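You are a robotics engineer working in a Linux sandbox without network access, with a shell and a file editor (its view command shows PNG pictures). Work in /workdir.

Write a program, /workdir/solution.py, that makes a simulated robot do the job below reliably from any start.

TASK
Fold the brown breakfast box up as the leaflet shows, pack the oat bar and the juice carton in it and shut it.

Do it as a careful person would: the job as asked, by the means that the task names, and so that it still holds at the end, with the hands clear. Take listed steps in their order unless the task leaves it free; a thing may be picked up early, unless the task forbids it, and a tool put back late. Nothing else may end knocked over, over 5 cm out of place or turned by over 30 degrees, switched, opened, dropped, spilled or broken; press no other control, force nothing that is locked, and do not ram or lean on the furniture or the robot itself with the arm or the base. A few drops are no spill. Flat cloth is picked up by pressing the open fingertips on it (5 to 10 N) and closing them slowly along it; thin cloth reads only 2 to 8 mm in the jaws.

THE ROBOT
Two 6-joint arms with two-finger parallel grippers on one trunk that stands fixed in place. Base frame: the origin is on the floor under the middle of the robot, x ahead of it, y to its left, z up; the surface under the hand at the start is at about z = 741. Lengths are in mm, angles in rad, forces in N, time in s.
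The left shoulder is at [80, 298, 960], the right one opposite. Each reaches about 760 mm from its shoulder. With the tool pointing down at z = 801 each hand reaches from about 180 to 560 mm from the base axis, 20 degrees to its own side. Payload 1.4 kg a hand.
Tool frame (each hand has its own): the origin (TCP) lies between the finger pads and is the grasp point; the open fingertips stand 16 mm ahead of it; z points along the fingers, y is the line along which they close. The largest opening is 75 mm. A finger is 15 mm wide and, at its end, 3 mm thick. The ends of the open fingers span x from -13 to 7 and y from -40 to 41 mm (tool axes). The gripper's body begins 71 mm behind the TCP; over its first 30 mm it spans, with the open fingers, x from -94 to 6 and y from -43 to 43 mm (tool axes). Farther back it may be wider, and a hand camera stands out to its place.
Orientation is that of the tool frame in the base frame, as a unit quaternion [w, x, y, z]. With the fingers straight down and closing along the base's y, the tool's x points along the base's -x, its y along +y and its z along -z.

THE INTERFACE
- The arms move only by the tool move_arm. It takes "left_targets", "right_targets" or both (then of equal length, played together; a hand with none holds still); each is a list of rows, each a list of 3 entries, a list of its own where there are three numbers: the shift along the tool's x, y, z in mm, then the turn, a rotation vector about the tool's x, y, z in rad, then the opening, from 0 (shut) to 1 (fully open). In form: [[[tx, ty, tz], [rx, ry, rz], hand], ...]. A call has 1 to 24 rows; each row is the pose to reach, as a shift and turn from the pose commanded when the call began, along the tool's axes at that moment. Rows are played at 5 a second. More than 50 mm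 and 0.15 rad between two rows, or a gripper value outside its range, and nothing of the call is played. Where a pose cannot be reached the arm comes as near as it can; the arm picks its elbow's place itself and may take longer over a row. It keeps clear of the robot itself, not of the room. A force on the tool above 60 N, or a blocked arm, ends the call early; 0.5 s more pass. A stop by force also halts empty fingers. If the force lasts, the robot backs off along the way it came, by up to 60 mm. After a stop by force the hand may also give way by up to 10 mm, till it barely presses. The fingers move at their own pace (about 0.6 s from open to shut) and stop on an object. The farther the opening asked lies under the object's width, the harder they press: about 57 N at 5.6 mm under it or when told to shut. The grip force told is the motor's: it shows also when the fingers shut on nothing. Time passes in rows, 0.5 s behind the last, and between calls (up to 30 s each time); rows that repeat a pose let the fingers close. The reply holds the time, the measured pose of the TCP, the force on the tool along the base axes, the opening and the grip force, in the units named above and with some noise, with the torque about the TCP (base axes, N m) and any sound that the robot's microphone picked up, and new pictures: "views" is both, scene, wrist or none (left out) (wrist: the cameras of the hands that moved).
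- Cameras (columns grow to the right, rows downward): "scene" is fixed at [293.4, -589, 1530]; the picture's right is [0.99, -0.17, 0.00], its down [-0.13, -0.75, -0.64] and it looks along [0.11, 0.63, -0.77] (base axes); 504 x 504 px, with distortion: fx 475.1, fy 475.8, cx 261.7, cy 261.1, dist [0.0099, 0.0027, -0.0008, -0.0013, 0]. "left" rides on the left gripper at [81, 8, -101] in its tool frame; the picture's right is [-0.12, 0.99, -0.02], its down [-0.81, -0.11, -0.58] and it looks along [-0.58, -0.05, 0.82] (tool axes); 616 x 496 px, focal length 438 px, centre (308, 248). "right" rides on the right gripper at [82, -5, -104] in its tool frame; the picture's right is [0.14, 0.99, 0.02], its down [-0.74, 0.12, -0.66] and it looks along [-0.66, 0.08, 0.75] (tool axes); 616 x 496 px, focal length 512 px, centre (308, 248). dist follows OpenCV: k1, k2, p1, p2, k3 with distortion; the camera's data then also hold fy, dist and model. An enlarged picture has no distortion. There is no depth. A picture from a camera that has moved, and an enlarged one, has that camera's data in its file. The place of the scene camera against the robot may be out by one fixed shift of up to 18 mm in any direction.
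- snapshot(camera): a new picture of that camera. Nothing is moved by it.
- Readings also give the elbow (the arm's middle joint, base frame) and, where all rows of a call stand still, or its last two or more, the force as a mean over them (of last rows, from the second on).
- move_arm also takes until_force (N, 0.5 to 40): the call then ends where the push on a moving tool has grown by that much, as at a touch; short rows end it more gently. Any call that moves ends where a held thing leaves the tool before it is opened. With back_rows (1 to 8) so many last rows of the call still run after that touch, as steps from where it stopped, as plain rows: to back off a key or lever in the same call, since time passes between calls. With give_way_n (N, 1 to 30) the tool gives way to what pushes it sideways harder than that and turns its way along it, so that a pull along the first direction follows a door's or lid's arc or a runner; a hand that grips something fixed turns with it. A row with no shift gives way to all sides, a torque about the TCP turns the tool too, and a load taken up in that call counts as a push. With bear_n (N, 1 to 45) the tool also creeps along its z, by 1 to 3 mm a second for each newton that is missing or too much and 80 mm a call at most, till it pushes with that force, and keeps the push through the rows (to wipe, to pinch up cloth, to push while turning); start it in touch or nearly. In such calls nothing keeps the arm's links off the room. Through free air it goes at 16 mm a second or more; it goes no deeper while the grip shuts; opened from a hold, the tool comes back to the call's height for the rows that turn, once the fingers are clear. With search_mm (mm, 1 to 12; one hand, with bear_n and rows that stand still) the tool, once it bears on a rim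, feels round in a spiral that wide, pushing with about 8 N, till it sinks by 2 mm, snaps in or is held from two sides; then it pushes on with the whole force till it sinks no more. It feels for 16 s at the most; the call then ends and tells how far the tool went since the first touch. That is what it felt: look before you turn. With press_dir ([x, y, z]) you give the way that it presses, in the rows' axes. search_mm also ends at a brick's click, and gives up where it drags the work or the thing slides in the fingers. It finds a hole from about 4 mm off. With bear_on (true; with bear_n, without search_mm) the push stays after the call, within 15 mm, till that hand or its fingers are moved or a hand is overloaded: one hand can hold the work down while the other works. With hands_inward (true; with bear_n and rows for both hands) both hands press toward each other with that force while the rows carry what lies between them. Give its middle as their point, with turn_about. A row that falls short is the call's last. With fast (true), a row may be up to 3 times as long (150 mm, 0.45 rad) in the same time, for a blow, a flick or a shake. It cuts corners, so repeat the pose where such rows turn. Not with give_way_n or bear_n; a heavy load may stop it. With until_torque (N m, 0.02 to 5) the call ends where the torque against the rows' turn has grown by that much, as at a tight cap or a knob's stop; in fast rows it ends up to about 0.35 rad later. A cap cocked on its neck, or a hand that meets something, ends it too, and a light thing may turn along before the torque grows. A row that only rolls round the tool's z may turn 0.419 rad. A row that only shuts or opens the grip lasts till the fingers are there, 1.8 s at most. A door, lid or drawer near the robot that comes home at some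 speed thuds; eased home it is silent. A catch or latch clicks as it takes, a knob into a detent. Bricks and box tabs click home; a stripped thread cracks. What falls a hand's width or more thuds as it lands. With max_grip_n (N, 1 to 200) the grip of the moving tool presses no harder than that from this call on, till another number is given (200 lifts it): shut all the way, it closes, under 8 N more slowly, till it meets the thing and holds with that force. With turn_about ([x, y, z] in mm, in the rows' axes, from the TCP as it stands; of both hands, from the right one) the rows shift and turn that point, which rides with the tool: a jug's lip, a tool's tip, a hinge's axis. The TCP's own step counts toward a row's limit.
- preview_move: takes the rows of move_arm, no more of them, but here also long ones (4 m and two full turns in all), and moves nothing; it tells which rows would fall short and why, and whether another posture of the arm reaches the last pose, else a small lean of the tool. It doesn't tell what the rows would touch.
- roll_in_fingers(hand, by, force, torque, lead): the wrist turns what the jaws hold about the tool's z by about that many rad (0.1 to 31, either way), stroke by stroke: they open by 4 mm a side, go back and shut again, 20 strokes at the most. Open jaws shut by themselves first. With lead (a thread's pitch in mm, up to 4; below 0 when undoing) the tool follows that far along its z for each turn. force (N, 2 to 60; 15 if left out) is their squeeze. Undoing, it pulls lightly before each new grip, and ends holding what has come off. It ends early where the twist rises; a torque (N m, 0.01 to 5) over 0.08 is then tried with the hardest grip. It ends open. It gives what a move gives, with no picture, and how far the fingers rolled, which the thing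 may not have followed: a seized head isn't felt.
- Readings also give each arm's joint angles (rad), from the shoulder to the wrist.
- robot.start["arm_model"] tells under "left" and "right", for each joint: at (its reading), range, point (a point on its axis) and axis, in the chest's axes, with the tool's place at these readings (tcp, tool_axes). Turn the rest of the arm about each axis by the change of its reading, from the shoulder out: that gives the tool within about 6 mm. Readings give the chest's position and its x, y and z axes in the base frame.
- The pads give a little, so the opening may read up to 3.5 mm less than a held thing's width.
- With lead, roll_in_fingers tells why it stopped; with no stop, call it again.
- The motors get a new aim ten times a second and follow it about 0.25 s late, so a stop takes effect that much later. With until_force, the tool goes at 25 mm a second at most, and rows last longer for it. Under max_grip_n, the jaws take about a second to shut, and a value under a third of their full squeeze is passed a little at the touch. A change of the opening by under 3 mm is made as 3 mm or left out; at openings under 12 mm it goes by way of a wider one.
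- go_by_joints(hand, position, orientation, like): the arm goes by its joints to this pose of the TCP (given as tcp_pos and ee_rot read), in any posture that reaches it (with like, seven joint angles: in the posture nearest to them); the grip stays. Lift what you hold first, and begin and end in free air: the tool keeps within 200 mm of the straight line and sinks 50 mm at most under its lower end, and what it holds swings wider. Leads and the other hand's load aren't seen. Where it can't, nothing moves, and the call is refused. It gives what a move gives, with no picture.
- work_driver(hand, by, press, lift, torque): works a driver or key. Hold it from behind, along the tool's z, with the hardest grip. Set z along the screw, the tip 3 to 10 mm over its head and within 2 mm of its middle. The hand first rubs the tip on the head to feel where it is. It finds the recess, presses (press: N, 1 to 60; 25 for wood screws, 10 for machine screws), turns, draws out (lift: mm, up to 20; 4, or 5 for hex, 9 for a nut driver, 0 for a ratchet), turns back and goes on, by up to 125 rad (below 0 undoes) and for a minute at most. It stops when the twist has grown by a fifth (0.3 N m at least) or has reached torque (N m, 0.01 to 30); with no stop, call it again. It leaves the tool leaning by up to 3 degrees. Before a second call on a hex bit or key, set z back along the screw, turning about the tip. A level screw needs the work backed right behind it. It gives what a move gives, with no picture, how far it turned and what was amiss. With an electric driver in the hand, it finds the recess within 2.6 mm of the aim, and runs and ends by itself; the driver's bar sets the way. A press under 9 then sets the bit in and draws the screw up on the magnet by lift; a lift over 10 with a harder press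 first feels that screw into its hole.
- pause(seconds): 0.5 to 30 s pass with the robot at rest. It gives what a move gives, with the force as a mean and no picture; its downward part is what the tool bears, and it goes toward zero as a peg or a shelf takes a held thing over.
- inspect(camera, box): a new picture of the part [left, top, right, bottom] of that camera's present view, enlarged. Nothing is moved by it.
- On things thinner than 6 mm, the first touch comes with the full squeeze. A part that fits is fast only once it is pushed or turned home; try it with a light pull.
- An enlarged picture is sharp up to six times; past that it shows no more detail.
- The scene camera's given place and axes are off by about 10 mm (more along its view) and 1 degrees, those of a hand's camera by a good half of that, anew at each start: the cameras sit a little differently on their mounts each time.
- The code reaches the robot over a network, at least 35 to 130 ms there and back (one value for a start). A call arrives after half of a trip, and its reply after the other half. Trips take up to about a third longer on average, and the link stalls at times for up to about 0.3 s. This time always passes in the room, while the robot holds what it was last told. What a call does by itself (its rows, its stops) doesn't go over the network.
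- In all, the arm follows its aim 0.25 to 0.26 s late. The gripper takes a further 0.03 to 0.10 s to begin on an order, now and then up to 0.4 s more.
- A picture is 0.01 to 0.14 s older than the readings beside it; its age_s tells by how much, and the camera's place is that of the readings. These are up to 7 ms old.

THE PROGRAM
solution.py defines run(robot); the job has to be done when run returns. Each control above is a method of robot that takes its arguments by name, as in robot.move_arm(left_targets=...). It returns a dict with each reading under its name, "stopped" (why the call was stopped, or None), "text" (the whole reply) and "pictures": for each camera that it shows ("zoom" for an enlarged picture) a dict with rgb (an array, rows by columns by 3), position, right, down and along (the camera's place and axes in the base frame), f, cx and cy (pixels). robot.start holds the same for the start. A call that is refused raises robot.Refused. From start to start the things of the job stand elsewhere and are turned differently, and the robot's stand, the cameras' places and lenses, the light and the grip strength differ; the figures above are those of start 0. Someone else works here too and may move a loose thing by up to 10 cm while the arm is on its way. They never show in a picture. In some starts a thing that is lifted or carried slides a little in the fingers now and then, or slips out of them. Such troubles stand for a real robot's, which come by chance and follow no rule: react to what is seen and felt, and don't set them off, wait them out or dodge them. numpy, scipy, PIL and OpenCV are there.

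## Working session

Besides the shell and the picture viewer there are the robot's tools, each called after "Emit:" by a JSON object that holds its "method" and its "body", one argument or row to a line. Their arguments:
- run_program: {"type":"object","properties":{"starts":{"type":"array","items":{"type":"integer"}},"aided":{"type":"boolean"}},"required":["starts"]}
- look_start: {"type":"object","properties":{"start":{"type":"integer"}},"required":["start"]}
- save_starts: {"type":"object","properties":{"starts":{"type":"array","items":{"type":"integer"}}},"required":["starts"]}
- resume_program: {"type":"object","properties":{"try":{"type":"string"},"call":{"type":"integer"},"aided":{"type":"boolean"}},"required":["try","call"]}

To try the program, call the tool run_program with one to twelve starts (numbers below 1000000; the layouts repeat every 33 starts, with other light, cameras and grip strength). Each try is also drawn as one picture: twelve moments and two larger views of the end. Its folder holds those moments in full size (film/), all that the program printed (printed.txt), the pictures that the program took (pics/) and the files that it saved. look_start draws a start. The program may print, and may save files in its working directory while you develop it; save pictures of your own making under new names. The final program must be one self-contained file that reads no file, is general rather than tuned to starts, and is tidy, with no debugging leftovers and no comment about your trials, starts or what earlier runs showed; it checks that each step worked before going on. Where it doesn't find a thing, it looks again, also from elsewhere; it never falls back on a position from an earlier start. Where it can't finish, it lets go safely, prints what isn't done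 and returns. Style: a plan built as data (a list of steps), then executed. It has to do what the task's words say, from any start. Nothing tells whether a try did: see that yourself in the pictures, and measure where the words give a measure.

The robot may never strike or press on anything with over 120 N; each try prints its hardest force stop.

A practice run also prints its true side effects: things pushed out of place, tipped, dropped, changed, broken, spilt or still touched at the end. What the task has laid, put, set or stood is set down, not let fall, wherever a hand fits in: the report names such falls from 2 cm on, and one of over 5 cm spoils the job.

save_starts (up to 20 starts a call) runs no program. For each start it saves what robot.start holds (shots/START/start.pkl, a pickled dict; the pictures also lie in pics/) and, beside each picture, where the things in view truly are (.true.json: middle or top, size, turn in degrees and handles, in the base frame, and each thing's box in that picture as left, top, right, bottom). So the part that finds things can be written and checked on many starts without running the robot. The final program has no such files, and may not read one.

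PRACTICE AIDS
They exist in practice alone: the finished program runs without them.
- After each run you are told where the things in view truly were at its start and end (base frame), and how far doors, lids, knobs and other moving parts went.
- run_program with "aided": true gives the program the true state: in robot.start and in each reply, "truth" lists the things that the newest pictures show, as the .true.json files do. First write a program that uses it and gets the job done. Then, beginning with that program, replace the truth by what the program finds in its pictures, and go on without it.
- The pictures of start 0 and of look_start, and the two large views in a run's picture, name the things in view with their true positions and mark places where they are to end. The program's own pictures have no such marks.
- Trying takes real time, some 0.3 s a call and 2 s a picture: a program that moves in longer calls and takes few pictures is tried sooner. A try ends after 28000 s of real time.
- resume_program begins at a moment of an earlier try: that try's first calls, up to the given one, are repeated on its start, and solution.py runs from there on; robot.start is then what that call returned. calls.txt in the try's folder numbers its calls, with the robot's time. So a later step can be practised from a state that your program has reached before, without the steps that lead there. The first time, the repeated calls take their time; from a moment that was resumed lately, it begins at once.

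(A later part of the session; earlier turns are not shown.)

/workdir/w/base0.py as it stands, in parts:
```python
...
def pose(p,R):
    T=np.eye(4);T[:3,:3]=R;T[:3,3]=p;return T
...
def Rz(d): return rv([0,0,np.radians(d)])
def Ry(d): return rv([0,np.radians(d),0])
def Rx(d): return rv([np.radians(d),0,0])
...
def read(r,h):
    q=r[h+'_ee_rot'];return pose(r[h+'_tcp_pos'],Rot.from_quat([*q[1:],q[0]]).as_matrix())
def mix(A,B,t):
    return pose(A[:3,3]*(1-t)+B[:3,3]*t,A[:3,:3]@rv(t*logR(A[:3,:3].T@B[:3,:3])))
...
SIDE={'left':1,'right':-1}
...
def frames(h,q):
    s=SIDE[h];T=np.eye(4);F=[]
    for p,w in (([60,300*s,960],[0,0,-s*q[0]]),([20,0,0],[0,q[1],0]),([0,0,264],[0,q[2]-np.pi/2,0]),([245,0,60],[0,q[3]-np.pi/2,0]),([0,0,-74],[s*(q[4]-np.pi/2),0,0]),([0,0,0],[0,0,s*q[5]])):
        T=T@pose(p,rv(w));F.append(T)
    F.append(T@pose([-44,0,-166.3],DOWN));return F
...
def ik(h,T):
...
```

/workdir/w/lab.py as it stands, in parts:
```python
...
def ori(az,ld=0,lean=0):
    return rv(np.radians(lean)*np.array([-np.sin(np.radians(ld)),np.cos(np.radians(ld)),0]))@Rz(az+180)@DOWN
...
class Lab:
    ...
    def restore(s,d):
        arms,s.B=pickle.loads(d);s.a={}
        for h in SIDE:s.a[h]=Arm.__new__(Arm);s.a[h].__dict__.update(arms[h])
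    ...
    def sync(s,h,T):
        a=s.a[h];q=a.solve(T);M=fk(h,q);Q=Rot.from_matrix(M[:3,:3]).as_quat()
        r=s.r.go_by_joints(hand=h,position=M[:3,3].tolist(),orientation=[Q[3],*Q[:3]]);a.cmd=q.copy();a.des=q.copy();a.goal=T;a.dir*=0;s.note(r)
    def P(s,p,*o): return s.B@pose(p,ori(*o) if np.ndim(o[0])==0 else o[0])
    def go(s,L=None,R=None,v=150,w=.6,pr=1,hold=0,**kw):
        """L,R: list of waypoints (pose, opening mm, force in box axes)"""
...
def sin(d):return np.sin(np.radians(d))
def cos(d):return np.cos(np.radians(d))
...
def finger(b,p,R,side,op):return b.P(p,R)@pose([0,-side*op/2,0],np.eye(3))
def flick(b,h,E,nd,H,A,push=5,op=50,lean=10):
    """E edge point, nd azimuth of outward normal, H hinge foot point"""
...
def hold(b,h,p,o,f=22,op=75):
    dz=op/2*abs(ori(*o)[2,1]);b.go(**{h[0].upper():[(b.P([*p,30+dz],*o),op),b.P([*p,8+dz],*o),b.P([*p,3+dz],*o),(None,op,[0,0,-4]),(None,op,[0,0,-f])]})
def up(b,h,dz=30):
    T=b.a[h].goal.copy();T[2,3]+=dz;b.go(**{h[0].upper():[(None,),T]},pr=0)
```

View /workdir/w/m.png

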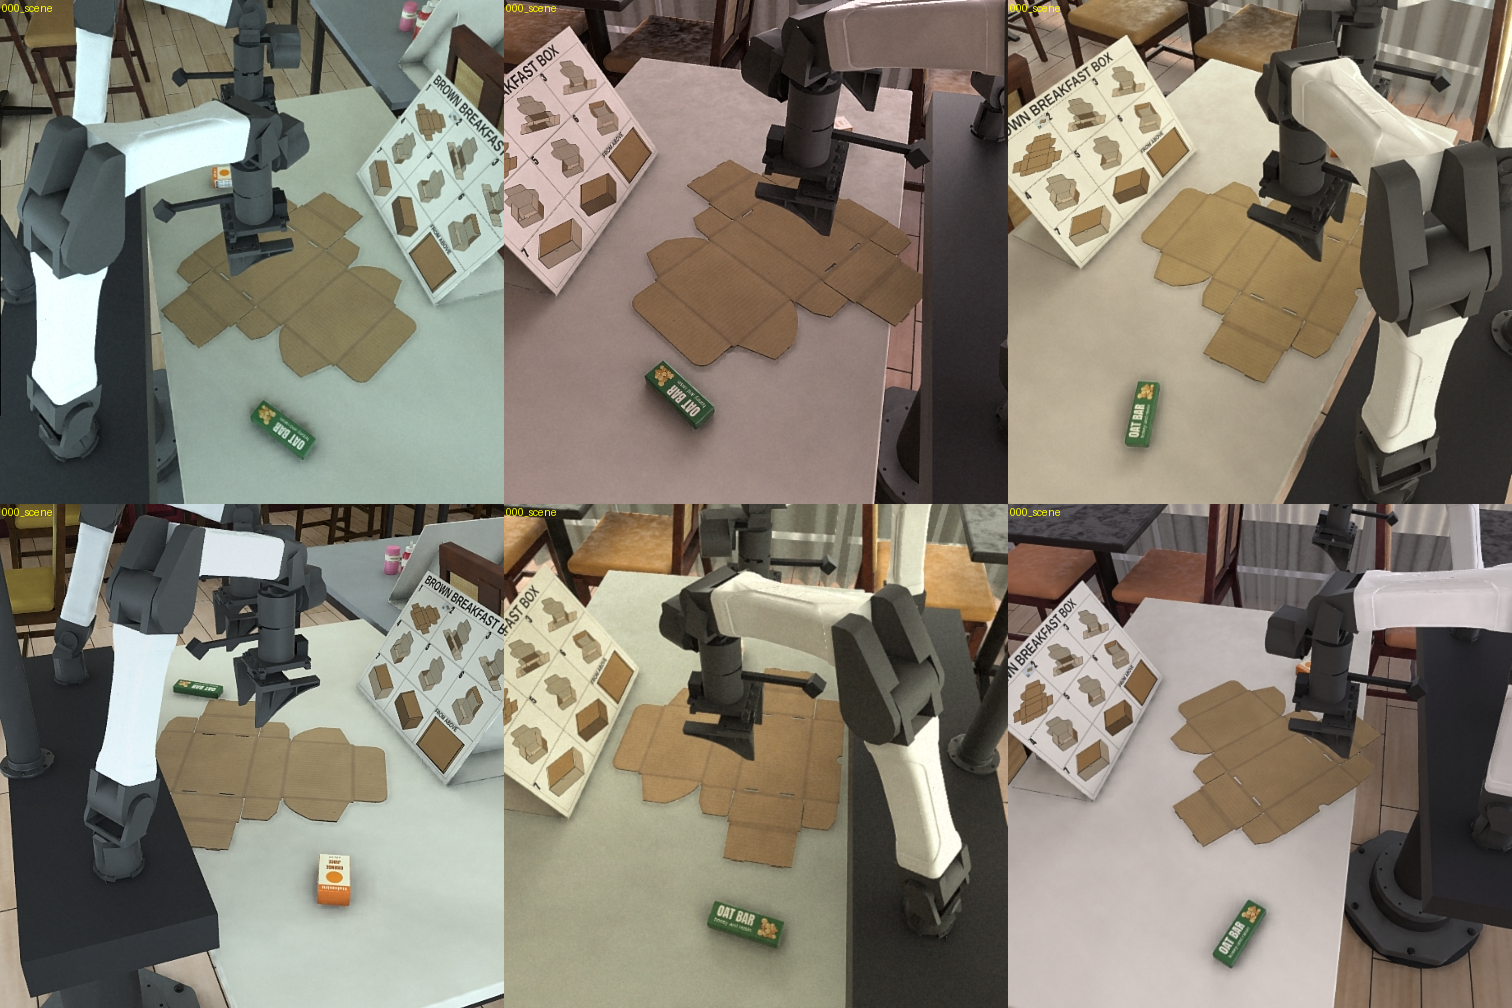

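```bash
cd /workdir; cat > w/t7.py <<'E'
exec(open('/workdir/w/lab.py').read())
import re
log=pickle.load(open('runs/022_start6/probe.pkl','rb'))
S=[(1,0,0,z,40) for z in(60,130,200,264)]+[(2,x,0,60,35) for x in(30,80,125,165,205,245)]+[(3,30,0,-35,35),(3,65,0,-74,40),(4,0,0,0,35)]
S+=[(6,-44,0,-135,35),(6,-44,0,-100,40)]+[(6,x,y,-88,18) for x in(-80,-8) for y in(-30,30)]+[(6,x,y,z,r) for y in(-42,42) for x,z,r in((-3,5,10),(-12,-20,15),(-15,-50,20),(-45,-55,18),(-70,-62,14))]+[(6,x,0,-108,r) for x,r in((25,10),(45,10),(65,10),(88,18))]
S=np.array(S,float);LK=S[:,0].astype(int);n=len(S)
D=[];Bd=[]
def FR(h,T):return np.array(frames(h,ik(h,T)))[:,:3]
for A,E,t in log:
    m={h:re.search(h+r' hand would[^(]*\(row (\d+): ([^;]*)',t) for h in A};k={h:int(m[h][1]) if m[h] else 99 for h in A}
    if min(k.values())==1:continue
    at=lambda h,i:FR(h,mix(A[h],E[h],(i-1)/23))
    if len(A)==1:
        h=list(A)[0]
        if k[h]<99:Bd+=[(at(h,k[h]),-1,SIDE[h]),(at(h,k[h]-1),1,SIDE[h])]
        else:Bd+=[(at(h,24),1,SIDE[h])]
    elif 'body' not in t:
        kk=min(k.values())
        if kk==99:D+=[(at('left',i),at('right',i),1) for i in(15,18,21,24)]
        else:D+=[(at('left',kk-1),at('right',kk-1),1),(at('left',kk),at('right',kk-(k['left']==kk)),-1)]
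FL,FRr,y=map(np.array,zip(*D));FB,yb,sb=map(np.array,zip(*Bd))
def W(F,s):return np.einsum('nkij,kj->nki',F[:,LK],np.c_[s[:,:3],np.ones(n)])
x0=np.r_[S[:,1:].ravel(),130,900,850,400,60];x=x0.copy()
def ev(x):
    s=x[:-5].reshape(n,4);a=W(FL,s);b=W(FRr,s);d=np.linalg.norm(a[:,:,None]-b[:,None],axis=-1)-s[:,3][:,None]-s[:,3]
    N=len(d);r=np.arange(N);i,j=np.divmod(d.reshape(N,-1).argmin(1),n);c=d[r,i,j];u=a[r,i]-b[r,j];u/=np.linalg.norm(u,axis=1)[:,None]
    J=np.zeros((N,n,4));J[r,i]+=np.c_[np.einsum('ni,nij->nj',u,FL[r,LK[i]][...,:3]),-np.ones(N)];J[r,j]+=np.c_[-np.einsum('ni,nij->nj',u,FRr[r,LK[j]][...,:3]),-np.ones(N)]
    J=np.c_[J.reshape(N,-1),np.zeros((N,5))]
    def sd(p,e):
        q=np.stack([p[...,0]-e[0],np.maximum(p[...,2]-e[1],e[2]-p[...,2]),abs(p[...,1])-e[3]],-1);d=np.linalg.norm(np.maximum(q,0),axis=-1)+np.minimum(q.max(-1),0)
        return np.minimum(d,np.where(p[...,2]<900,np.hypot(p[...,0],p[...,1])-e[4],999))
    p=W(FB,s);d=sd(p,x[-5:])-s[:,3]+999*(LK<2);N=len(d);r=np.arange(N);i=d.argmin(1);cb=d[r,i];p=p[r,i]
    u=np.stack([sd(p+k*.1,x[-5:])-sd(p,x[-5:]) for k in np.eye(3)],-1)*10;Jb=np.zeros((N,n,4));Jb[r,i]=np.c_[np.einsum('ni,nij->nj',u,FB[r,LK[i]][...,:3]),-np.ones(N)]
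    Jb=np.c_[Jb.reshape(N,-1),np.stack([sd(p,x[-5:]+k*.1)-sd(p,x[-5:]) for k in np.eye(5)],-1)*10]
    return np.r_[c,cb],np.vstack([J,Jb])
Y=np.r_[y,yb]
for it in range(60):
    c,J=ev(x);v=np.minimum(c*Y-1,0);w=(v<0)/np.sqrt(1+(v/5)**2)**.75
    x=x-.7*np.linalg.lstsq(np.vstack([J*(w*Y)[:,None],.25*np.eye(len(x)),np.eye(len(x))]),np.r_[v*w,.25*(x-x0),0*x],rcond=None)[0]
v=-np.minimum(c*Y,0)
for nm,sl in(('arm',slice(0,len(y))),('body',slice(len(y),None))):
    for sg in(1,-1):print(nm,sg,np.percentile(v[sl][Y[sl]==sg],[50,80,90,95,99,100]))
print(np.c_[LK,x[:-5].reshape(n,4)].round().astype(int).tolist(),x[-5:]);pickle.dump((LK,x[:-5].reshape(n,4),x[-5:]),open('w/sph.pkl','wb'))
E
python w/t7.py
```

```text
arm 1 [ 0.   0.   0.7  2.5  7.8 22.8]
arm -1 [ 4.7 11.7 16.5 20.7 33.  51.8]
body 1 [-0.   0.   1.5  2.8  6.9 11.8]
body -1 [-0.   1.2  6.  21.2 48.2 64.1]
[[1, 0, 0, 60, 40], [1, 2, 2, 129, 41], [1, 3, -5, 200, 44], [1, 2, 1, 258, 35], [2, 29, 1, 61, 33], [2, 72, 2, 51, 17], [2, 125, 13, 49, 7], [2, 169, -15, 65, 3], [2, 210, 18, 51, 2], [2, 257, 26, 45, 2], [3, 70, 13, -27, 8], [3, 112, 2, -89, 17], [4, 28, -20, 7, -1], [6, -64, -5, -129, 4], [6, -47, -11, -94, 3], [6, -102, -35, -93, 7], [6, -107, 43, -92, 7], [6, -3, -39, -94, 4], [6, 5, 32, -97, 4], [6, 4, -34, 2, 5], [6, -19, -42, -19, 4], [6, 4, -56, -51, 5], [6, -48, -53, -40, 4], [6, -75, -56, -66, 5], [6, 6, 39, 7, 4], [6, -20, 47, -16, 3], [6, -2, 60, -45, 5], [6, -51, 47, -44, 6], [6, -88, 53, -61, 6], [6, 15, 0, -110, 2], [6, 42, 0, -109, 3], [6, 63, 11, -114, 4], [6, 96, 6, -124, 5]] [163.2 869.7 786.7 430.9  60. ]
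```

```bash
cd /workdir; cat > w/t8.py <<'E'
exec(open('/workdir/w/t7.py').read().split("for it in range(60)")[0])
c,J=ev(x0)
for nm,sl in(('arm',slice(0,len(y))),('body',slice(len(y),None))):
    for sg in(1,-1):print(nm,sg,np.percentile(c[sl][Y[sl]==sg],[0,5,25,50,75,95,100]))
H=[];N=[]
for A,E,t in log:
    if len(A)==2 and 'body' not in t:
        m=re.findall(r'short: row ([\d, ]+)',t);dz=np.linalg.norm((A['left']-A['right'])[[0,2],3])
        (H if m else N).append(dz)
print(np.percentile(H,[5,25,50,75,95]),np.percentile(N,[0,1,5,25,50,75,95]))
print([re.findall(r'short: row ([\d, ]+)',t) for A,E,t in log if 'other arm' in t][:14])
E
python w/t8.py
```

```text
arm 1 [-72.1 -56.2 -38.7 -19.    4.   44.5 127. ]
arm -1 [-42.4 -30.  -19.2 -10.   -1.2  11.3  27.6]
body 1 [-42.3 -18.7   7.2  28.3  42.1  58.5  87.2]
body -1 [-42.3 -26.1   4.3  21.7  33.5  44.7  67.1]
[ 14.9  37.9  61.   85.2 128.6] [  1.6   7.5  17.1  39.7  62.4  88.3 132.7]
[['14, 15, 16 ', '15, 16 '], ['24 '], ['16, 17, 18 ', '17, 18 '], ['14, 15, 16 ', '15, 16 '], ['20, 21 ', '19, 20 '], ['20, 21 ', '19, 20 '], ['15, 16, 17 ', '16, 17 '], ['16, 17, 18 ', '17, 18 '], ['19, 20, 21 ', '20, 21 '], ['14, 15, 16 ', '15, 16 '], ['17, 18, 19 ', '18, 19 '], ['19, 20, 21 ', '20, 21 '], ['18, 19, 20 ', '19, 20 '], ['14, 15, 16 ', '15, 16 ']]
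```

```bash
cd /workdir; cat > w/t8.py <<'E'
exec(open('/workdir/w/t7.py').read().split("for it in range(60)")[0])
s=S[:,1:];a=W(FL,s);b=W(FRr,s);d=np.linalg.norm(a[:,:,None]-b[:,None],axis=-1)-s[:,3][:,None]-s[:,3]
G=dict(up=range(4),fore=range(4,10),wr=range(10,13),body=range(13,19),fing=range(19,29),cam=range(29,33));K=list(G)
for i,g in enumerate(K):
    for k in K[i:]:
        c=np.minimum(d[:,G[g]][:,:,G[k]].min((1,2)),d[:,G[k]][:,:,G[g]].min((1,2)))
        if c.min()<20:print(g,k,'free',np.percentile(c[y==1],[0,.3,1,5]),'hit',np.percentile(c[y==-1],[0,5,25,50,75,95]))
p=W(FB,s);q=np.stack([p[...,0]-130,np.maximum(p[...,2]-900,850-p[...,2]),abs(p[...,1])-400],-1);db=np.linalg.norm(np.maximum(q,0),axis=-1)-s[:,3]
own=(np.linalg.norm(p[:,:,None]-p[:,None,:4],axis=-1)-s[:,3][:,None]-40).min(2)
for g in K[2:]:
    for nm,dd in(('plat',db),('own',own)):
        c=dd[:,G[g]].min(1);print(nm,g,'free',np.percentile(c[yb==1],[0,.3,1,5]),'hit',np.percentile(c[yb==-1],[0,5,25,50,75,95]))
E
python w/t8.py
```

```text
up fore free [-47.1  11.2  38.6  80.8] hit [ 25.8 128.7 203.1 228.4 249.  273.6]
up wr free [-23.4  21.6  48.3  89.3] hit [  3.2 120.3 205.9 237.  265.2 287.4]
fore fore free [-66.4 -59.9 -53.5 -38.4] hit [  6.4  50.8  73.9  87.4 106.4 142.5]
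fore wr free [-64.9 -57.2 -53.  -40.1] hit [-8.1  9.5 23.9 43.8 63.2 94. ]
fore body free [-56.4 -33.3 -18.3   5.7] hit [ 18.6  47.9  73.   86.7  97.4 121.7]
fore fing free [-10.8  17.3  34.8  56.5] hit [ 32.3  59.8  92.5 113.4 131.  155.8]
fore cam free [-29.5   2.8  21.9  48.1] hit [  2.   68.  109.5 142.7 167.4 194.3]
wr wr free [-72.1 -65.8 -59.3 -49. ] hit [-24.6 -13.3  -3.3   4.5  24.6  71.9]
wr body free [-67.4 -61.3 -57.3 -42.7] hit [-25.4  -8.8   5.6  20.3  32.4  52. ]
wr fing free [-47.8 -37.2 -26.4  -6.5] hit [-9.   6.1 20.8 40.5 57.3 77.1]
wr cam free [-43.9 -36.7 -29.9  -9.9] hit [-26.   -1.1  50.5  88.5 110.1 133.3]
body body free [-71.6 -64.4 -58.7 -44.5] hit [-37.4 -18.9   4.3  20.5  37.   69.8]
body fing free [-51.5 -48.6 -45.1 -35.6] hit [-42.4 -25.   -8.2   6.6  25.2  58.6]
body cam free [-49.1 -41.8 -38.8 -27.4] hit [-39.4 -18.7  23.6  60.8  92.2 137.8]
fing fing free [-35.2 -31.3 -28.8 -23.4] hit [-29.9 -21.2  -4.1  11.2  31.4  72.2]
fing cam free [-30.8 -24.6 -20.8 -12.8] hit [-32.8  -3.7  29.2  59.6  97.  146.6]
cam cam free [-25.5 -15.9  -9.2   9.8] hit [-21.8  24.2  90.7 144.3 196.8 249.7]
plat wr free [ 9.9 21.  33.7 64.4] hit [  4.4  50.7  74.7  89.6 111.3 135.2]
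own wr free [46.9 61.4 69.6 87.1] hit [ 42.5  82.2 104.3 129.6 174.  215.4]
plat body free [-8.8 -0.1 18.  28.9] hit [-16.   21.7  36.1  42.9  54.5 102.6]
own body free [48.8 50.9 57.6 81.4] hit [ 43.3  81.  112.6 138.1 188.  235.1]
plat fing free [-16.7 -14.1 -10.    6.2] hit [-15.    1.8  26.9  37.4  52.7 114.9]
own fing free [43.  54.7 67.6 95.8] hit [ 39.4  96.7 141.3 175.9 221.5 273.3]
plat cam free [-18.  -18.  -18.  -17.1] hit [-18.  -18.   13.7  40.3  73.3 121.6]
own cam free [ 7.8 12.6 17.8 40.8] hit [  0.2  32.6  95.6 135.4 171.4 238. ]
```

```bash
cd /workdir; sed -i 's/        else:Bd+=\[(at(h,24),1,SIDE\[h\])\]/        pass/; s/        if kk==99:D+=.*/        if kk==99:pass/; s/np.vstack(\[J\*(w\*Y)\[:,None\],.25\*np.eye(len(x))/np.vstack([J*(w*Y)[:,None],np.diag(PW)/; s/.25\*(x-x0)/PW*(x-x0)/; s/^Y=np.r_\[y,yb\]/Y=np.r_[y,yb];PW=np.r_[np.full(4*n,.6),[.05]*5]/' w/t7.py; python w/t7.py
```

```text
arm 1 [ 0.   0.9  2.6  4.2  7.9 19.6]
arm -1 [ 0.   0.5  2.8  5.   8.6 17.2]
body 1 [-0.   0.2  1.7  3.5  6.4  9.3]
body -1 [-0.   0.3  4.1 18.6 46.3 62.5]
[[1, 0, 0, 60, 40], [1, 0, 0, 130, 40], [1, 2, -2, 201, 43], [1, 4, 2, 265, 45], [2, 30, 0, 60, 35], [2, 80, 0, 60, 35], [2, 123, 1, 59, 34], [2, 166, 0, 59, 34], [2, 208, 7, 56, 43], [2, 250, -2, 62, 50], [3, 46, 1, -36, 37], [3, 71, 0, -76, 37], [4, 8, 1, -1, 36], [6, -42, 1, -147, 31], [6, -35, 1, -112, 17], [6, -97, -53, -68, 6], [6, -94, 17, -92, 7], [6, -9, -30, -82, 9], [6, -12, 38, -92, 7], [6, 6, -40, 6, 4], [6, -8, -42, -22, 8], [6, 2, -55, -56, 9], [6, -42, -54, -42, 6], [6, -72, -46, -59, 4], [6, 10, 37, 7, 5], [6, -16, 41, -17, 8], [6, -1, 56, -54, 9], [6, -49, 36, -53, 7], [6, -87, 60, -66, 5], [6, 26, -3, -110, 7], [6, 35, -3, -100, 2], [6, 67, 0, -122, 5], [6, 89, 0, -125, 9]] [161.1 872.8 786.1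 430.2  60. ]
```

```bash
cd /workdir; cat >> w/lab.py <<'E'
SPH=np.array([(1,0,0,z,44) for z in(130,200,264)]+[(2,x,0,60,r) for x,r in((30,36),(80,35),(125,35),(165,35),(205,42),(248,48))]+[(3,44,0,-36,37),(3,71,0,-76,38),(4,5,0,0,37),(6,-43,0,-145,33),(6,-44,0,-110,32)]+[(6,x,y,-88,15) for x in(-82,-8) for y in(-30,30)]+[(6,x,0,z,r) for x,z,r in((25,-108,9),(45,-110,8),(65,-114,8),(90,-118,17))]+[(6,x,y*s,z,r) for s in(-1,1) for x,y,z,r in((0,1,8,5),(-3,2,-5,6),(-10,4,-22,10),(-3,10,-52,12),(-40,8,-50,12),(-82,12,-65,10))],float)
def balls(h,q,op):
    S=SPH.copy();S[-12:,2]+=np.repeat([-op/2,op/2],6);return np.einsum('kij,kj->ki',np.array(frames(h,q))[S[:,0].astype(int),:3],np.c_[S[:,1:4],np.ones(len(S))])
def clear(Q):
    a,b=[balls(h,*Q[h]) for h in SIDE];r=SPH[:,4];d=np.linalg.norm(a[:,None]-b,axis=-1)-r-r[:,None]
    p=np.array([a,b])[:,6:];e=np.hypot(np.maximum(p[...,0]-158,0),np.maximum(abs(p[...,2]-830)-45,0))-r[6:]
    return d.min(),e.min(),np.unravel_index(d.argmin(),d.shape)
_play=Lab.play
def play(s,rows,**kw):
    n=len(next(iter(rows.values())));C=[clear({h:rows[h][i] if h in rows else (s.a[h].cmd,s.a[h].op) for h in SIDE}) for i in range(n)]+[clear({h:(s.a[h].des,s.a[h].op) for h in SIDE})]
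    c=min(C);e=min(c[1] for c in C)
    if c[0]<15 or e<15:print(f'   CLEAR {s.n+1} arm {c[0]:.0f} {[int(i) for i in c[2]]} body {e:.0f}')
    _play(s,rows,**kw)
Lab.play=play
class Dry:
    def __init__(s,run=None,call=None):
        global Lab
        s.start=dict(pickle.load(open('/workdir/shots/6/start.pkl','rb')),time_s=0)
        init=Lab.__init__
        def ini(b,r):
            init(b,r);b.B=pose([404.9,51.2,732.5],Rz(-86.3))
            if run:
                t=float(open(f'/workdir/runs/{run}_start6/calls.txt').read().split('\n')[call-1].split()[1])
                b.restore(min(pickle.load(open(f'/workdir/runs/{run}_start6/state.pkl','rb')).items(),key=lambda e:abs(e[0][0]-t))[1])
        def note(b,r):
            b.n+=1
            for a in b.a.values():a.q=a.des
        def look(b,*a,**k):b.n+=1
        Lab.__init__=ini;Lab.note=note;Lab.look=look;Lab.show=lambda *a:0
    def __getattr__(s,k):return lambda **kw:None
def ear_lift(b,h,sx,sy,A,E=45,az=-90):
    k=h[0].upper();go=lambda W,**kw:b.go(**{k:W},**kw);y=sy*103
    R=ori(az,90-90*sx,90-E);side=np.sign(R[0,1]*sx);F=lambda p,op:(finger(b,p,R,side,op),op)
    pt=lambda r,a,d=1.5:[sx*(105+r*cos(a)+d*sin(a)),y,1.5+r*sin(a)-d*cos(a)]
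    go([F([sx*185,y,35],36),F([sx*180,y,7],36),F([sx*148,y,7],36),F(pt(42,25),36),F(pt(38,E),30),F(pt(16,E),20),F(pt(16,E),12)],v=80,pr=0)
    T=pose(pt(16,E,0),R);go((b.B@T,0),hold=3,max_grip_n=20)
    H=pose([0,sy*66.5,1.5],np.eye(3));M=lambda a:b.B@H@pose([0,0,0],Rx(sy*a))@inv(H)@T
    go([M(a) for a in np.linspace(0,A,6)[1:]]);b.look(cam=h)
    go([(None,25),(None,25),M(A)@pose([0,0,-60],np.eye(3))],v=80,pr=0,max_grip_n=200);b.look(cam=h,upd=1)
E
cat > dry.sh <<'E'
python -c "
exec(open('solution.py').read());run(Dry($1))"
E
cat > solution.py <<'E'
exec(open('/workdir/w/lab.py').read())
def run(robot):
    b=Lab(robot);P=b.P
    b.sync('left',P([-100,0,120],270));b.sync('right',P([300,0,120],-90))
    hold(b,'left',(-50,15),(270,0,0))
    flick(b,'right',(167,96),0,(105,96),60)
    ear_lift(b,'right',1,1,50)
    up(b,'left');hold(b,'left',(-122,-20),(270,270,10))
    o=(-90,0,50);b.go(R=[(P([200,120,60],*o),0),P([185,122,10],*o),P([100,122,9],*o)]);b.look(cam='right')
    pt=lambda X,r,A:P([X,66.5+r*cos(A),r*sin(A)],*o)
    for W in ([pt(95,56,25),pt(92,55,40)],[pt(92,55,55),pt(92,55,70)]):
        b.go(R=W);b.look(cam='right')
    G=lambda lean,op:(finger(b,[-159.5,-20,3],Rx(10)@ori(270,180,lean),1,op),op,[0,0,-15])
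    b.go(L=[G(10,75),G(15,60),G(20,45),G(25,30),G(30,15),G(38,0)]);b.look(cam='left')
    for A in (95,120,145,165):
        b.go(R=[pt(90,55,A-12),pt(90,55,A)]);b.look(cam='left');b.look(cam='right')
    b.go(R=[pt(90,55,A) for A in (150,130,110,90,70)]);b.look(cam='left');b.look(cam='right');b.look((0,60,80),100)
E
sh dry.sh
```

```text
flick right [167.  96.   0.] [array([5., 6.]), array([0., 0.]), array([-31. ,  53.7])]
```

Emit:
{"method": "run_program", "body": {
  "starts": [6],
  "aided": true
}}

```text
start 6: the program ran to its end; ended at 46 s after 43 calls; force stops 0; side effects: togo right back ear is still touched; togo left side is still touched; picture: runs/023_start6/film.png
truly, at the start (base frame, mm): brown breakfast box middle [405.0, 51.0, 734.0], turned -86.0 degrees; oat bar middle [398.0, 422.0, 742.0], turned -111.0 degrees; brown breakfast box inside top [409.0, 51.0, 735.0], turned -86.0 degrees; juice carton middle [639.0, -189.0, 748.0], turned -176.0 degrees; brown breakfast box left front ear middle [297.0, 179.0, 734.0], turned to -0.0 degrees (shut 90.0, open 0.0); brown breakfast box left outer wall middle [396.0, 194.0, 734.0], turned to 0.0 degrees (shut 90.0, open 0.0); brown breakfast box left wall top middle [393.0, 231.0, 734.0], turned to 0.0 degrees (shut 90.0, open 0.0); brown breakfast box left inner wall middle [391.0, 269.0, 734.0], turned to 0.0 degrees (shut 90.0, open 0.0); brown breakfast box front wall middle [304.0, 45.0, 734.0], turned to 0.0 degrees (shut 90.0, open 0.0); brown breakfast box left back ear middle [496.0, 192.0, 734.0], turned to 0.0 degrees (shut 90.0, open 0.0); brown breakfast box back wall middle [506.0, 57.0, 734.0], turned to -0.0 degrees (shut 90.0, open 0.0); brown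 breakfast box right inner wall middle [418.0, -167.0, 734.0], turned to 0.0 degrees (shut 90.0, open 0.0); brown breakfast box right front ear middle [314.0, -90.0, 734.0], turned to -0.0 degrees (shut 90.0, open 0.0); brown breakfast box right outer wall middle [414.0, -92.0, 734.0], turned to 0.0 degrees (shut 90.0, open 0.0); brown breakfast box right wall top middle [416.0, -130.0, 734.0], turned to 0.0 degrees (shut 90.0, open 0.0); brown breakfast box left lid wing middle [598.0, 186.0, 734.0], turned to 0.0 degrees (shut 90.0, open 0.0)
truly, at the end (base frame, mm): brown breakfast box middle [412.0, 59.0, 752.0], turned -83.0 degrees; oat bar middle [398.0, 422.0, 742.0], turned -111.0 degrees; brown breakfast box inside top [416.0, 60.0, 753.0], turned -83.0 degrees; juice carton middle [642.0, -181.0, 748.0], turned -176.0 degrees; brown breakfast box left wall top middle [391.0, 237.0, 734.0], turned to 1.0 degrees (shut 90.0, open 0.0); brown breakfast box right back ear middle [520.0, -47.0, 801.0], turned to 48.6 degrees (shut 90.0, open 0.0); brown breakfast box left outer wall middle [396.0, 200.0, 734.0], turned to 9.5 degrees (shut 90.0, open 0.0); brown breakfast box left inner wall middle [387.0, 274.0, 735.0], turned to -0.0 degrees (shut 90.0, open 0.0); brown breakfast box right outer wall middle [429.0, -81.0, 775.0], turned to -1.0 degrees (shut 90.0, open 0.0); brown breakfast box left front ear middle [298.0, 180.0, 734.0], turned to 9.0 degrees (shut 90.0, open 0.0); brown breakfast box right wall top middle [433.0, -118.0, 781.0], turned to 0.1 degrees (shut 90.0, open 0.0); brown breakfast box right inner wall middle [437.0, -155.0, 787.0], turned to 0.1 degrees (shut 90.0, open 0.0); brown breakfast box left back ear middle [494.0, 204.0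, 740.0], turned to 8.5 degrees (shut 90.0, open 0.0); brown breakfast box back wall middle [512.0, 72.0, 759.0], turned to 11.4 degrees (shut 90.0, open 0.0); brown breakfast box right lid wing middle [624.0, -34.0, 797.0], turned to -1.5 degrees (shut 90.0, open 0.0); brown breakfast box lid middle [608.0, 86.0, 777.0], turned to -1.0 degrees (shut 90.0, open 0.0)
truly, parts that move: brown breakfast box left front ear turns from 90 (shut) to 0 (open) degrees: -0 at the start, -0 to 9 on the way, 9 at the end; brown breakfast box left outer wall turns from 90 (shut) to 0 (open) degrees: 0 at the start, 0 to 9.5 on the way, 9.5 at the end; brown breakfast box left wall top turns from 90 (shut) to 0 (open) degrees: 0 at the start, 0 to 1 on the way, 1 at the end; brown breakfast box left inner wall turns from 90 (shut) to 0 (open) degrees: 0 at the start, 0 to 0 on the way, -0 at the end; brown breakfast box front wall turns from 90 (shut) to 0 (open) degrees: 0 at the start, 0 to 0 on the way, 0 at the end; brown breakfast box left back ear turns from 90 (shut) to 0 (open) degrees: 0 at the start, 0 to 8.5 on the way, 8.5 at the end; brown breakfast box back wall turns from 90 (shut) to 0 (open) degrees: -0 at the start, -0 to 49.2 on the way, 11.4 at the end; brown breakfast box right inner wall turns from 90 (shut) to 0 (open) degrees: 0 at the start, 0 to 0.1 on the way, 0.1 at the end
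3 l [-50.  15.   3.] err [-4.8 -5.2 -3. ] f [  0.4   0.3 -18.9] op 74.5
flick right [167.  96.   0.] [array([5.2, 1.1]), array([-5.7,  1.9]), array([-25.8,  43.6])]
   # 8  box [0. 0. 0.] 0.0 t0 rbe=40
   # 10  box [0. 0. 0.] 0.0 t0 rbe=16
12 r [116.3 103.   12.8] err [ 0.5  0.1 -1.3] f [-0.3  0.2 -0.3] op 2.4
13 r [116.3  81.3  36.7] err [-0.4 -2.9 -2.9] f [ 0.6 -0.2  1.1] op 2.4
   # 14  box [0. 0. 0.] 0.0 t0 bw=49 rbe=45
   # 16  box [0. 0. 0.] 0.0 t0 bw=16 rbe=24
18 l [-122.  -20.    3.] err [-1.5 -7.7 -1.9] f [ -0.8   0.2 -16.9] op 74.8
19 r [100. 122.   9.] err [ 1.8 -4.2 -0.8] f [-0.1  0.6  1.2] op 0.0
   # 20  box [0. 0. 0.] 0.0 t0 rbe=57
21 r [ 92.  108.6  35.4] err [ 11.5   2.5 -17.3] f [-1.4 -1.   2.4] op 0.0
   # 22  box [0. 0. 0.] 0.0 t0 bw=24
23 r [92.  85.3 51.7] err [ 17.5  13.4 -19.6] f [-2.1 -2.6  3.5] op 0.0
   # 24  box [-0.  -0.6  2. ] -0.3 t1 bw=34 rbe=55
25 l [-159.5  -20.     3. ] err [-4.1 -6.4 -2. ] f [  1.2   0.7 -14.3] op 0.0
   # 26  box [-0.1 -0.7  9. ] -0.3 t5 bw=22 lbe=3 lfe=4 low=5
27 r [90.  61.7 54.8] err [ 20.2  15.1 -12. ] f [-4.5 -1.6  1.2] op 0.0
   # 28  box [ 0.4 -5.8 15. ] -1.9 t8 bw=17 lbe=6 lfe=6 low=7 rbe=52
   # 29  box [ 0.4 -5.8 15. ] -1.9 t8
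30 r [90.  39.  47.6] err [ 20.6  12.7 -12.5] f [-5.2 -1.3  0.8] op 0.0
   # 31  box [ 0.9 -9.3 14. ] -2.7 t7 bw=15 rbe=54
   # 32  box [ 0.9 -9.3 14. ] -2.7 t7
33 r [90.  21.4 31.5] err [22.  24.4 -6.8] f [-5.9 -2.8  0.1] op 0.0
   # 34  box [  1.2 -12.3   9. ] -3.7 t5 lbe=4 lfe=4 low=5 rbe=56
   # 35  box [  1.2 -12.3   9. ] -3.7 t5
36 r [90.  13.4 14.2] err [23.5 22.7 -9.7] f [-6.7 -2.9 -0.3] op 0.0
   # 37  box [  1.4 -16.3   0. ] -4.8 t0 lbe=1 lfe=1 low=-0 rbe=60
   # 38  box [  1.4 -16.3   0. ] -4.8 t0
39 r [90.  85.3 51.7] err [  6.7  -4.7 -11.1] f [-1.4  0.5  1. ] op 0.0
   # 40  box [-7.6  8.1 18. ] 3.3 t9 bw=11 lbe=8 lfe=9 low=9 rbe=49
   # 41  box [-7.6  8.1 18. ] 3.3 t10
   # 43  box [-7.6  8.1 18. ] 3.3 t10
```

View /workdir/w/m.png

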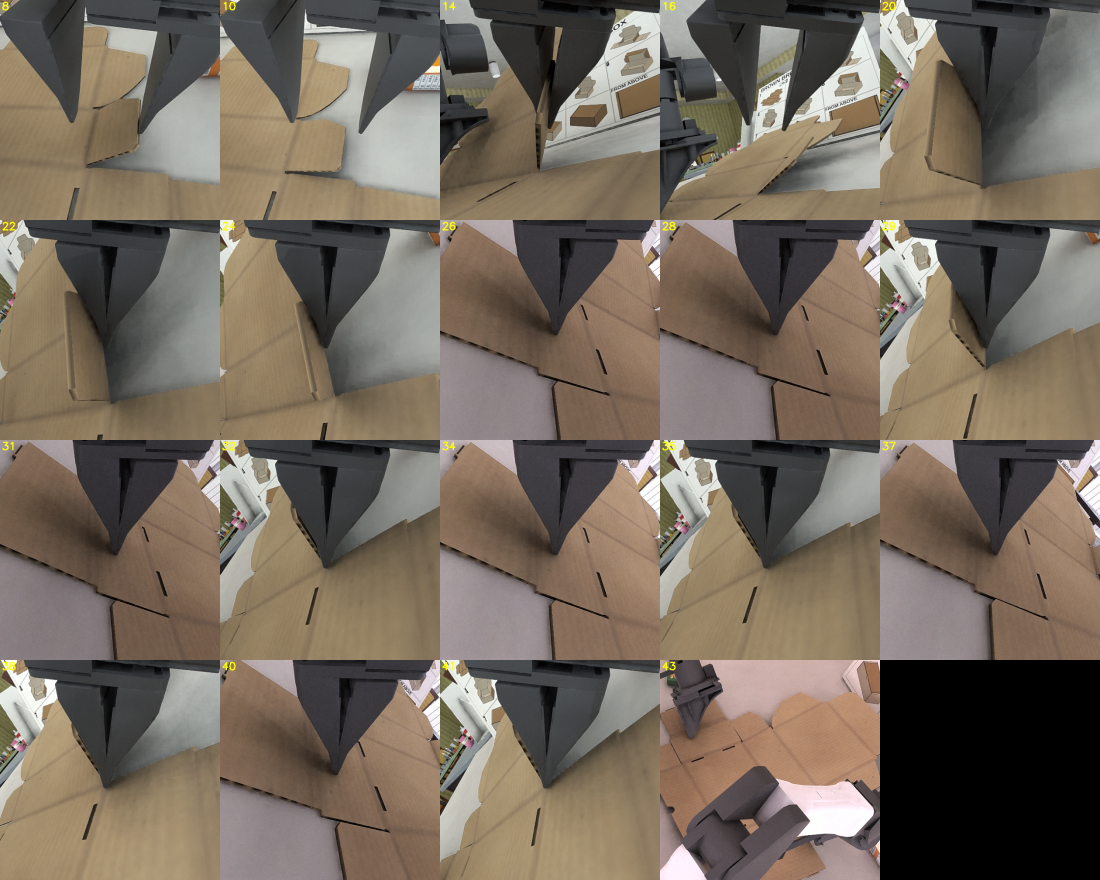

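```bash
cd /workdir; python - <<'E'
s=open('w/lab.py').read()
s=s.replace("def ear_lift(b,h,sx,sy,A,E=45,az=-90):","def ear_lift(b,h,sx,sy,A,beta,E=45,az=-90):").replace("R=ori(az,90-90*sx,90-E);","R=ori(az,90-90*sx,90-E)@Ry(beta);")
open('w/lab.py','w').write(s)
E
cat > solution.py <<'E'
exec(open('/workdir/w/lab.py').read())
def run(robot):
    b=Lab(robot);P=b.P;b.B=pose([335.2,.6,732.5],Rz(-90.4))
    hold(b,'left',(-40,15),(200,200,20))
    flick(b,'right',(167,96),0,(105,96),60)
    ear_lift(b,'right',1,1,70,22)
    up(b,'left');hold(b,'left',(-216,0),(270,0,0),op=54)
    o=(-90,0,45);pt=lambda A,X=128,r=135:P([X,66.5+r*cos(A)+4*sin(A),r*sin(A)-4*cos(A)],*o)
    b.go(R=[(pt(25,220),0),pt(12,190),pt(12)]);b.look(cam='right')
    for A in (50,90,130,168):
        b.go(R=[pt(A-25),pt(A-12),pt(A)]);b.look(cam='left');b.look(cam='right')
    b.go(R=[pt(A) for A in (150,130,110,90,70)]+[pt(70,220)]);b.look(cam='left');b.look(cam='right',upd=1);b.look((0,60,80),100)
E
sh dry.sh "'019',13"
```

```text
flick right [167.  96.   0.] [array([5., 6.]), array([0., 0.]), array([-31. ,  53.7])]
   CLEAR 28 arm 296 [25, 28] body -2
   CLEAR 31 arm 293 [10, 28] body 14
```

Emit:
{"method": "resume_program", "body": {
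  "try": "019_start6",
  "call": 13,
  "aided": true
}}

```text
start 6: the program ran to its end; ended at 68 s after 35 calls; force stops 0; side effects: togo left inner is still touched; picture: runs/024_start6/film.png
truly, at the start (base frame, mm): brown breakfast box middle [405.0, 51.0, 734.0], turned -86.0 degrees; oat bar middle [398.0, 422.0, 742.0], turned -111.0 degrees; brown breakfast box inside top [409.0, 51.0, 735.0], turned -86.0 degrees; juice carton middle [639.0, -189.0, 748.0], turned -176.0 degrees; brown breakfast box left front ear middle [297.0, 179.0, 734.0], turned to -0.0 degrees (shut 90.0, open 0.0); brown breakfast box left outer wall middle [396.0, 194.0, 734.0], turned to 0.0 degrees (shut 90.0, open 0.0); brown breakfast box left wall top middle [393.0, 231.0, 734.0], turned to 0.0 degrees (shut 90.0, open 0.0); brown breakfast box left inner wall middle [391.0, 269.0, 734.0], turned to 0.0 degrees (shut 90.0, open 0.0); brown breakfast box front wall middle [304.0, 45.0, 734.0], turned to 0.0 degrees (shut 90.0, open 0.0); brown breakfast box left back ear middle [496.0, 192.0, 734.0], turned to 0.0 degrees (shut 90.0, open 0.0); brown breakfast box back wall middle [506.0, 57.0, 734.0], turned to -0.0 degrees (shut 90.0, open 0.0); brown breakfast box right inner wall middle [418.0, -167.0, 734.0], turned to 0.0 degrees (shut 90.0, open 0.0); brown breakfast box right front ear middle [314.0, -90.0, 734.0], turned to -0.0 degrees (shut 90.0, open 0.0); brown breakfast box right outer wall middle [414.0, -92.0, 734.0], turned to 0.0 degrees (shut 90.0, open 0.0); brown breakfast box right wall top middle [416.0, -130.0, 734.0], turned to 0.0 degrees (shut 90.0, open 0.0); brown breakfast box left lid wing middle [598.0, 186.0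, 734.0], turned to 0.0 degrees (shut 90.0, open 0.0)
truly, at the end (base frame, mm): brown breakfast box middle [336.0, 1.0, 734.0], turned -90.0 degrees; oat bar middle [398.0, 422.0, 742.0], turned -111.0 degrees; brown breakfast box inside top [340.0, 1.0, 735.0], turned -90.0 degrees; juice carton middle [639.0, -189.0, 748.0], turned -176.0 degrees; brown breakfast box left inner wall middle [336.0, 219.0, 734.0], turned to 0.4 degrees (shut 90.0, open 0.0); brown breakfast box left wall top middle [336.0, 182.0, 734.0], turned to -0.4 degrees (shut 90.0, open 0.0); brown breakfast box left outer wall middle [336.0, 144.0, 734.0], turned to 0.0 degrees (shut 90.0, open 0.0); brown breakfast box left front ear middle [236.0, 136.0, 735.0], turned to 1.2 degrees (shut 90.0, open 0.0); brown breakfast box left back ear middle [433.0, 135.0, 747.0], turned to 0.2 degrees (shut 90.0, open 0.0); brown breakfast box right back ear middle [428.0, -132.0, 757.0], turned to 22.6 degrees (shut 90.0, open 0.0); brown breakfast box right lid wing middle [527.0, -123.0, 785.0], turned to 0.9 degrees (shut 90.0, open 0.0); brown breakfast box right inner wall middle [335.0, -217.0, 736.0], turned to 1.1 degrees (shut 90.0, open 0.0); brown breakfast box right outer wall middle [335.0, -142.0, 734.0], turned to 0.1 degrees (shut 90.0, open 0.0); brown breakfast box left lid wing middle [528.0, 123.0, 785.0], turned to 0.0 degrees (shut 90.0, open 0.0); brown breakfast box front wall middle [235.0, 1.0, 734.0], turned to 0.0 degrees (shut 90.0, open 0.0); brown breakfast box back wall middle [434.0, 0.0, 747.0], turned to 22.2 degrees (shut 90.0, open 0.0)
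truly, parts that move: brown breakfast box left front ear turns from 90 (shut) to 0 (open) degrees: -0 at the start, -0 to 2.6 on the way, 1.2 at the end; brown breakfast box left outer wall turns from 90 (shut) to 0 (open) degrees: 0 at the start, 0 to 3.7 on the way, 0 at the end; brown breakfast box left wall top turns from 90 (shut) to 0 (open) degrees: 0 at the start, -0.4 to 2.4 on the way, -0.4 at the end; brown breakfast box left inner wall turns from 90 (shut) to 0 (open) degrees: 0 at the start, 0 to 2 on the way, 0.4 at the end; brown breakfast box front wall turns from 90 (shut) to 0 (open) degrees: 0 at the start, 0 to 0 on the way, 0 at the end; brown breakfast box left back ear turns from 90 (shut) to 0 (open) degrees: 0 at the start, 0 to 0.2 on the way, 0.2 at the end; brown breakfast box back wall turns from 90 (shut) to 0 (open) degrees: -0 at the start, -0 to 68.3 on the way, 22.2 at the end; brown breakfast box right inner wall turns from 90 (shut) to 0 (open) degrees: 0 at the start, 0 to 1.1 on the way, 1.1 at the end
resumed (np.float64(0.49999999999994316), '/workdir/runs/019_start6/state.pkl')
1 l [-40.  15.   3.] err [-3.5 -8.7 -2.3] f [ -1.3   0.1 -16.6] op 74.8
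flick right [167.  96.   0.] [array([4.6, 3.1]), array([-4.4,  1.3]), array([-22.4,  47.4])]
   # 6  box [-0.  -0.1  0. ] -0.1 t0 rbe=45
   # 8  box [-0.  -0.1  0. ] -0.1 t0 rbe=18
10 r [116.3 103.   12.8] err [ 1.3  1.6 -0.9] f [-0.7 -0.5 -0.8] op 2.4
11 r [116.3  68.4  39.7] err [ 0.9 -3.6 -2.5] f [-0.8  0.9 -0.4] op 2.4
   # 12  box [0. 0. 0.] 0.0 t0 bw=68 rbe=45
   # 14  box [0. 0. 0.] 0.0 t0 bw=24 rbe=23
16 l [-216.    0.    3.] err [-2.7 -7.9 -1.5] f [ -0.1   0.8 -17.4] op 54.0
17 r [128.  199.4  24.2] err [ 7.6 -3.9 -4. ] f [-2.5  0.6 -1.2] op 0.0
   # 18  box [-0.4  0.5  1. ] 0.3 t1 bw=22
19 r [128.  156.3 100.8] err [ 3.8  0.7 -2.8] f [-1.  -0.  -0.1] op 0.0
   # 20  box [-1.4  0.5 20. ] 0.3 t8 bw=33 lfe=3 liw=2 low=4 lwt=2 rlw=4
   # 21  box [-1.4  0.5 20. ] 0.3 t8
22 r [128.   70.5 135. ] err [ 3.1 -2.6 -1.8] f [-1.1  0.7  0. ] op 0.0
   # 23  box [0.1 0.5 0. ] 0.2 t0 bw=22 liw=0 low=0 lwt=-0 rlw=1
   # 24  box [0.1 0.5 0. ] 0.2 t0
25 r [128.  -17.2 106. ] err [ 1.8 -5.7 -3.7] f [-0.6  1.   0.2] op 0.0
   # 26  box [0.1 0.5 0. ] 0.2 t0
   # 27  box [0.  0.5 0. ] 0.2 t0
   CLEAR 28 arm 296 [25, 28] body -3
   !! 28 ["right hand out of reach, approached as far as the arm can: row 5 (row 5: the arm would meet the robot's body; short by 7.0 mm and 0.0 rad)"] None
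28 r [128.  -64.7  32. ] err [ 1.8 -3.5  4.1] f [-2.8  1.7 -2.3] op 0.0
   # 29  box [0.  0.5 0. ] 0.2 t0
   # 30  box [0.  0.5 0. ] 0.2 t0
   CLEAR 31 arm 293 [10, 28] body 14
31 r [220.  116.4 125.5] err [0.9 2.1 3.2] f [-0.3 -0.1 -0.4] op 0.0
   # 32  box [0.  0.5 0. ] 0.2 t0
   # 33  box [0.1 0.5 0. ] 0.2 t0
   # 35  box [-0. -0.  0.] -0.0 t0
```

View /workdir/w/m.png

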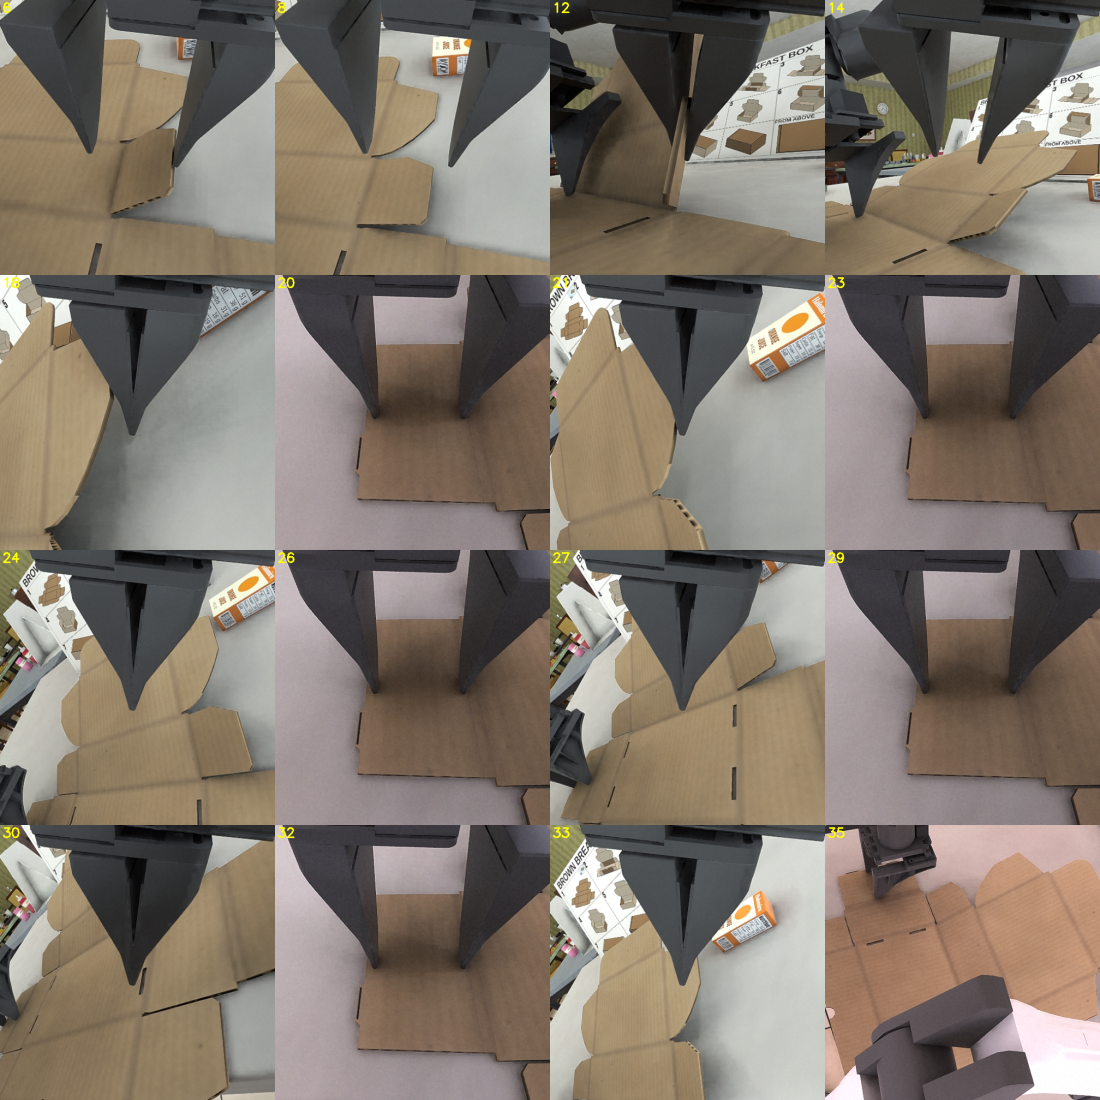

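```bash
cd /workdir; python - <<'E'
s=open('w/lab.py').read()
s=s.replace("@inv(H)@T\n","@inv(H)@T@pose([0,0,-22],Ry(sy*max(0,a-68)))@pose([0,0,22],np.eye(3))\n").replace("max_grip_n=20)","max_grip_n=14)").replace("np.linspace(0,A,6)[1:]]);b.look(cam=h)","np.linspace(0,A,9)[1:]]);b.look(cam=h)")
open('w/lab.py','w').write(s)
E
cat > solution.py <<'E'
exec(open('/workdir/w/lab.py').read())
def run(robot):
    b=Lab(robot);P=b.P
    ear_lift(b,'right',1,1,92,22)
    up(b,'left');hold(b,'left',(-216,0),(270,0,0),op=54)
    pt=lambda A,X=78,r=100:P([X,66.5+r*cos(A)+4*sin(A),r*sin(A)-4*cos(A)],Rz(np.interp(A,[30,80],[0,20]))@ori(-90,0,np.interp(A,[20,40,120,170],[66,70,62,50])))
    b.go(R=[(pt(35,220),0),pt(20,190),pt(20)]);b.look(cam='right')
    for A in (50,90,130,168):
        b.go(R=[pt(A-25),pt(A-12),pt(A)]);b.look(cam='right')
    b.go(R=[pt(A) for A in (150,130,110,90,70,55)]+[pt(55,220)]);b.look(cam='left');b.look(cam='right',upd=1);b.look((0,60,80),100)
E
sh dry.sh "'024',20"; sed -n 14,22p runs/024_start6/calls.txt
```

```text
14 25.1 s move_arm
15 26.9 s move_arm
16 27.9 s move_arm
17 29.9 s move_arm
18 32.5 s move_arm
19 32.6 s snapshot
20 34.1 s move_arm
21 34.1 s snapshot
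22 37.8 s move_armTraceback (most recent call last):
  File "<string>", line 2, in <module>
    exec(open('solution.py').read());run(Dry('024',20))
                                     ~~~^^^^^^^^^^^^^^^
  File "<string>", line 10, in run
  File "<string>", line 81, in go
  File "<string>", line 26, in solve
RuntimeError: limit right [ 461.  -191.9  812.1] [-0.1  1.3  0.9  1.5  0.5 -0.6]
```

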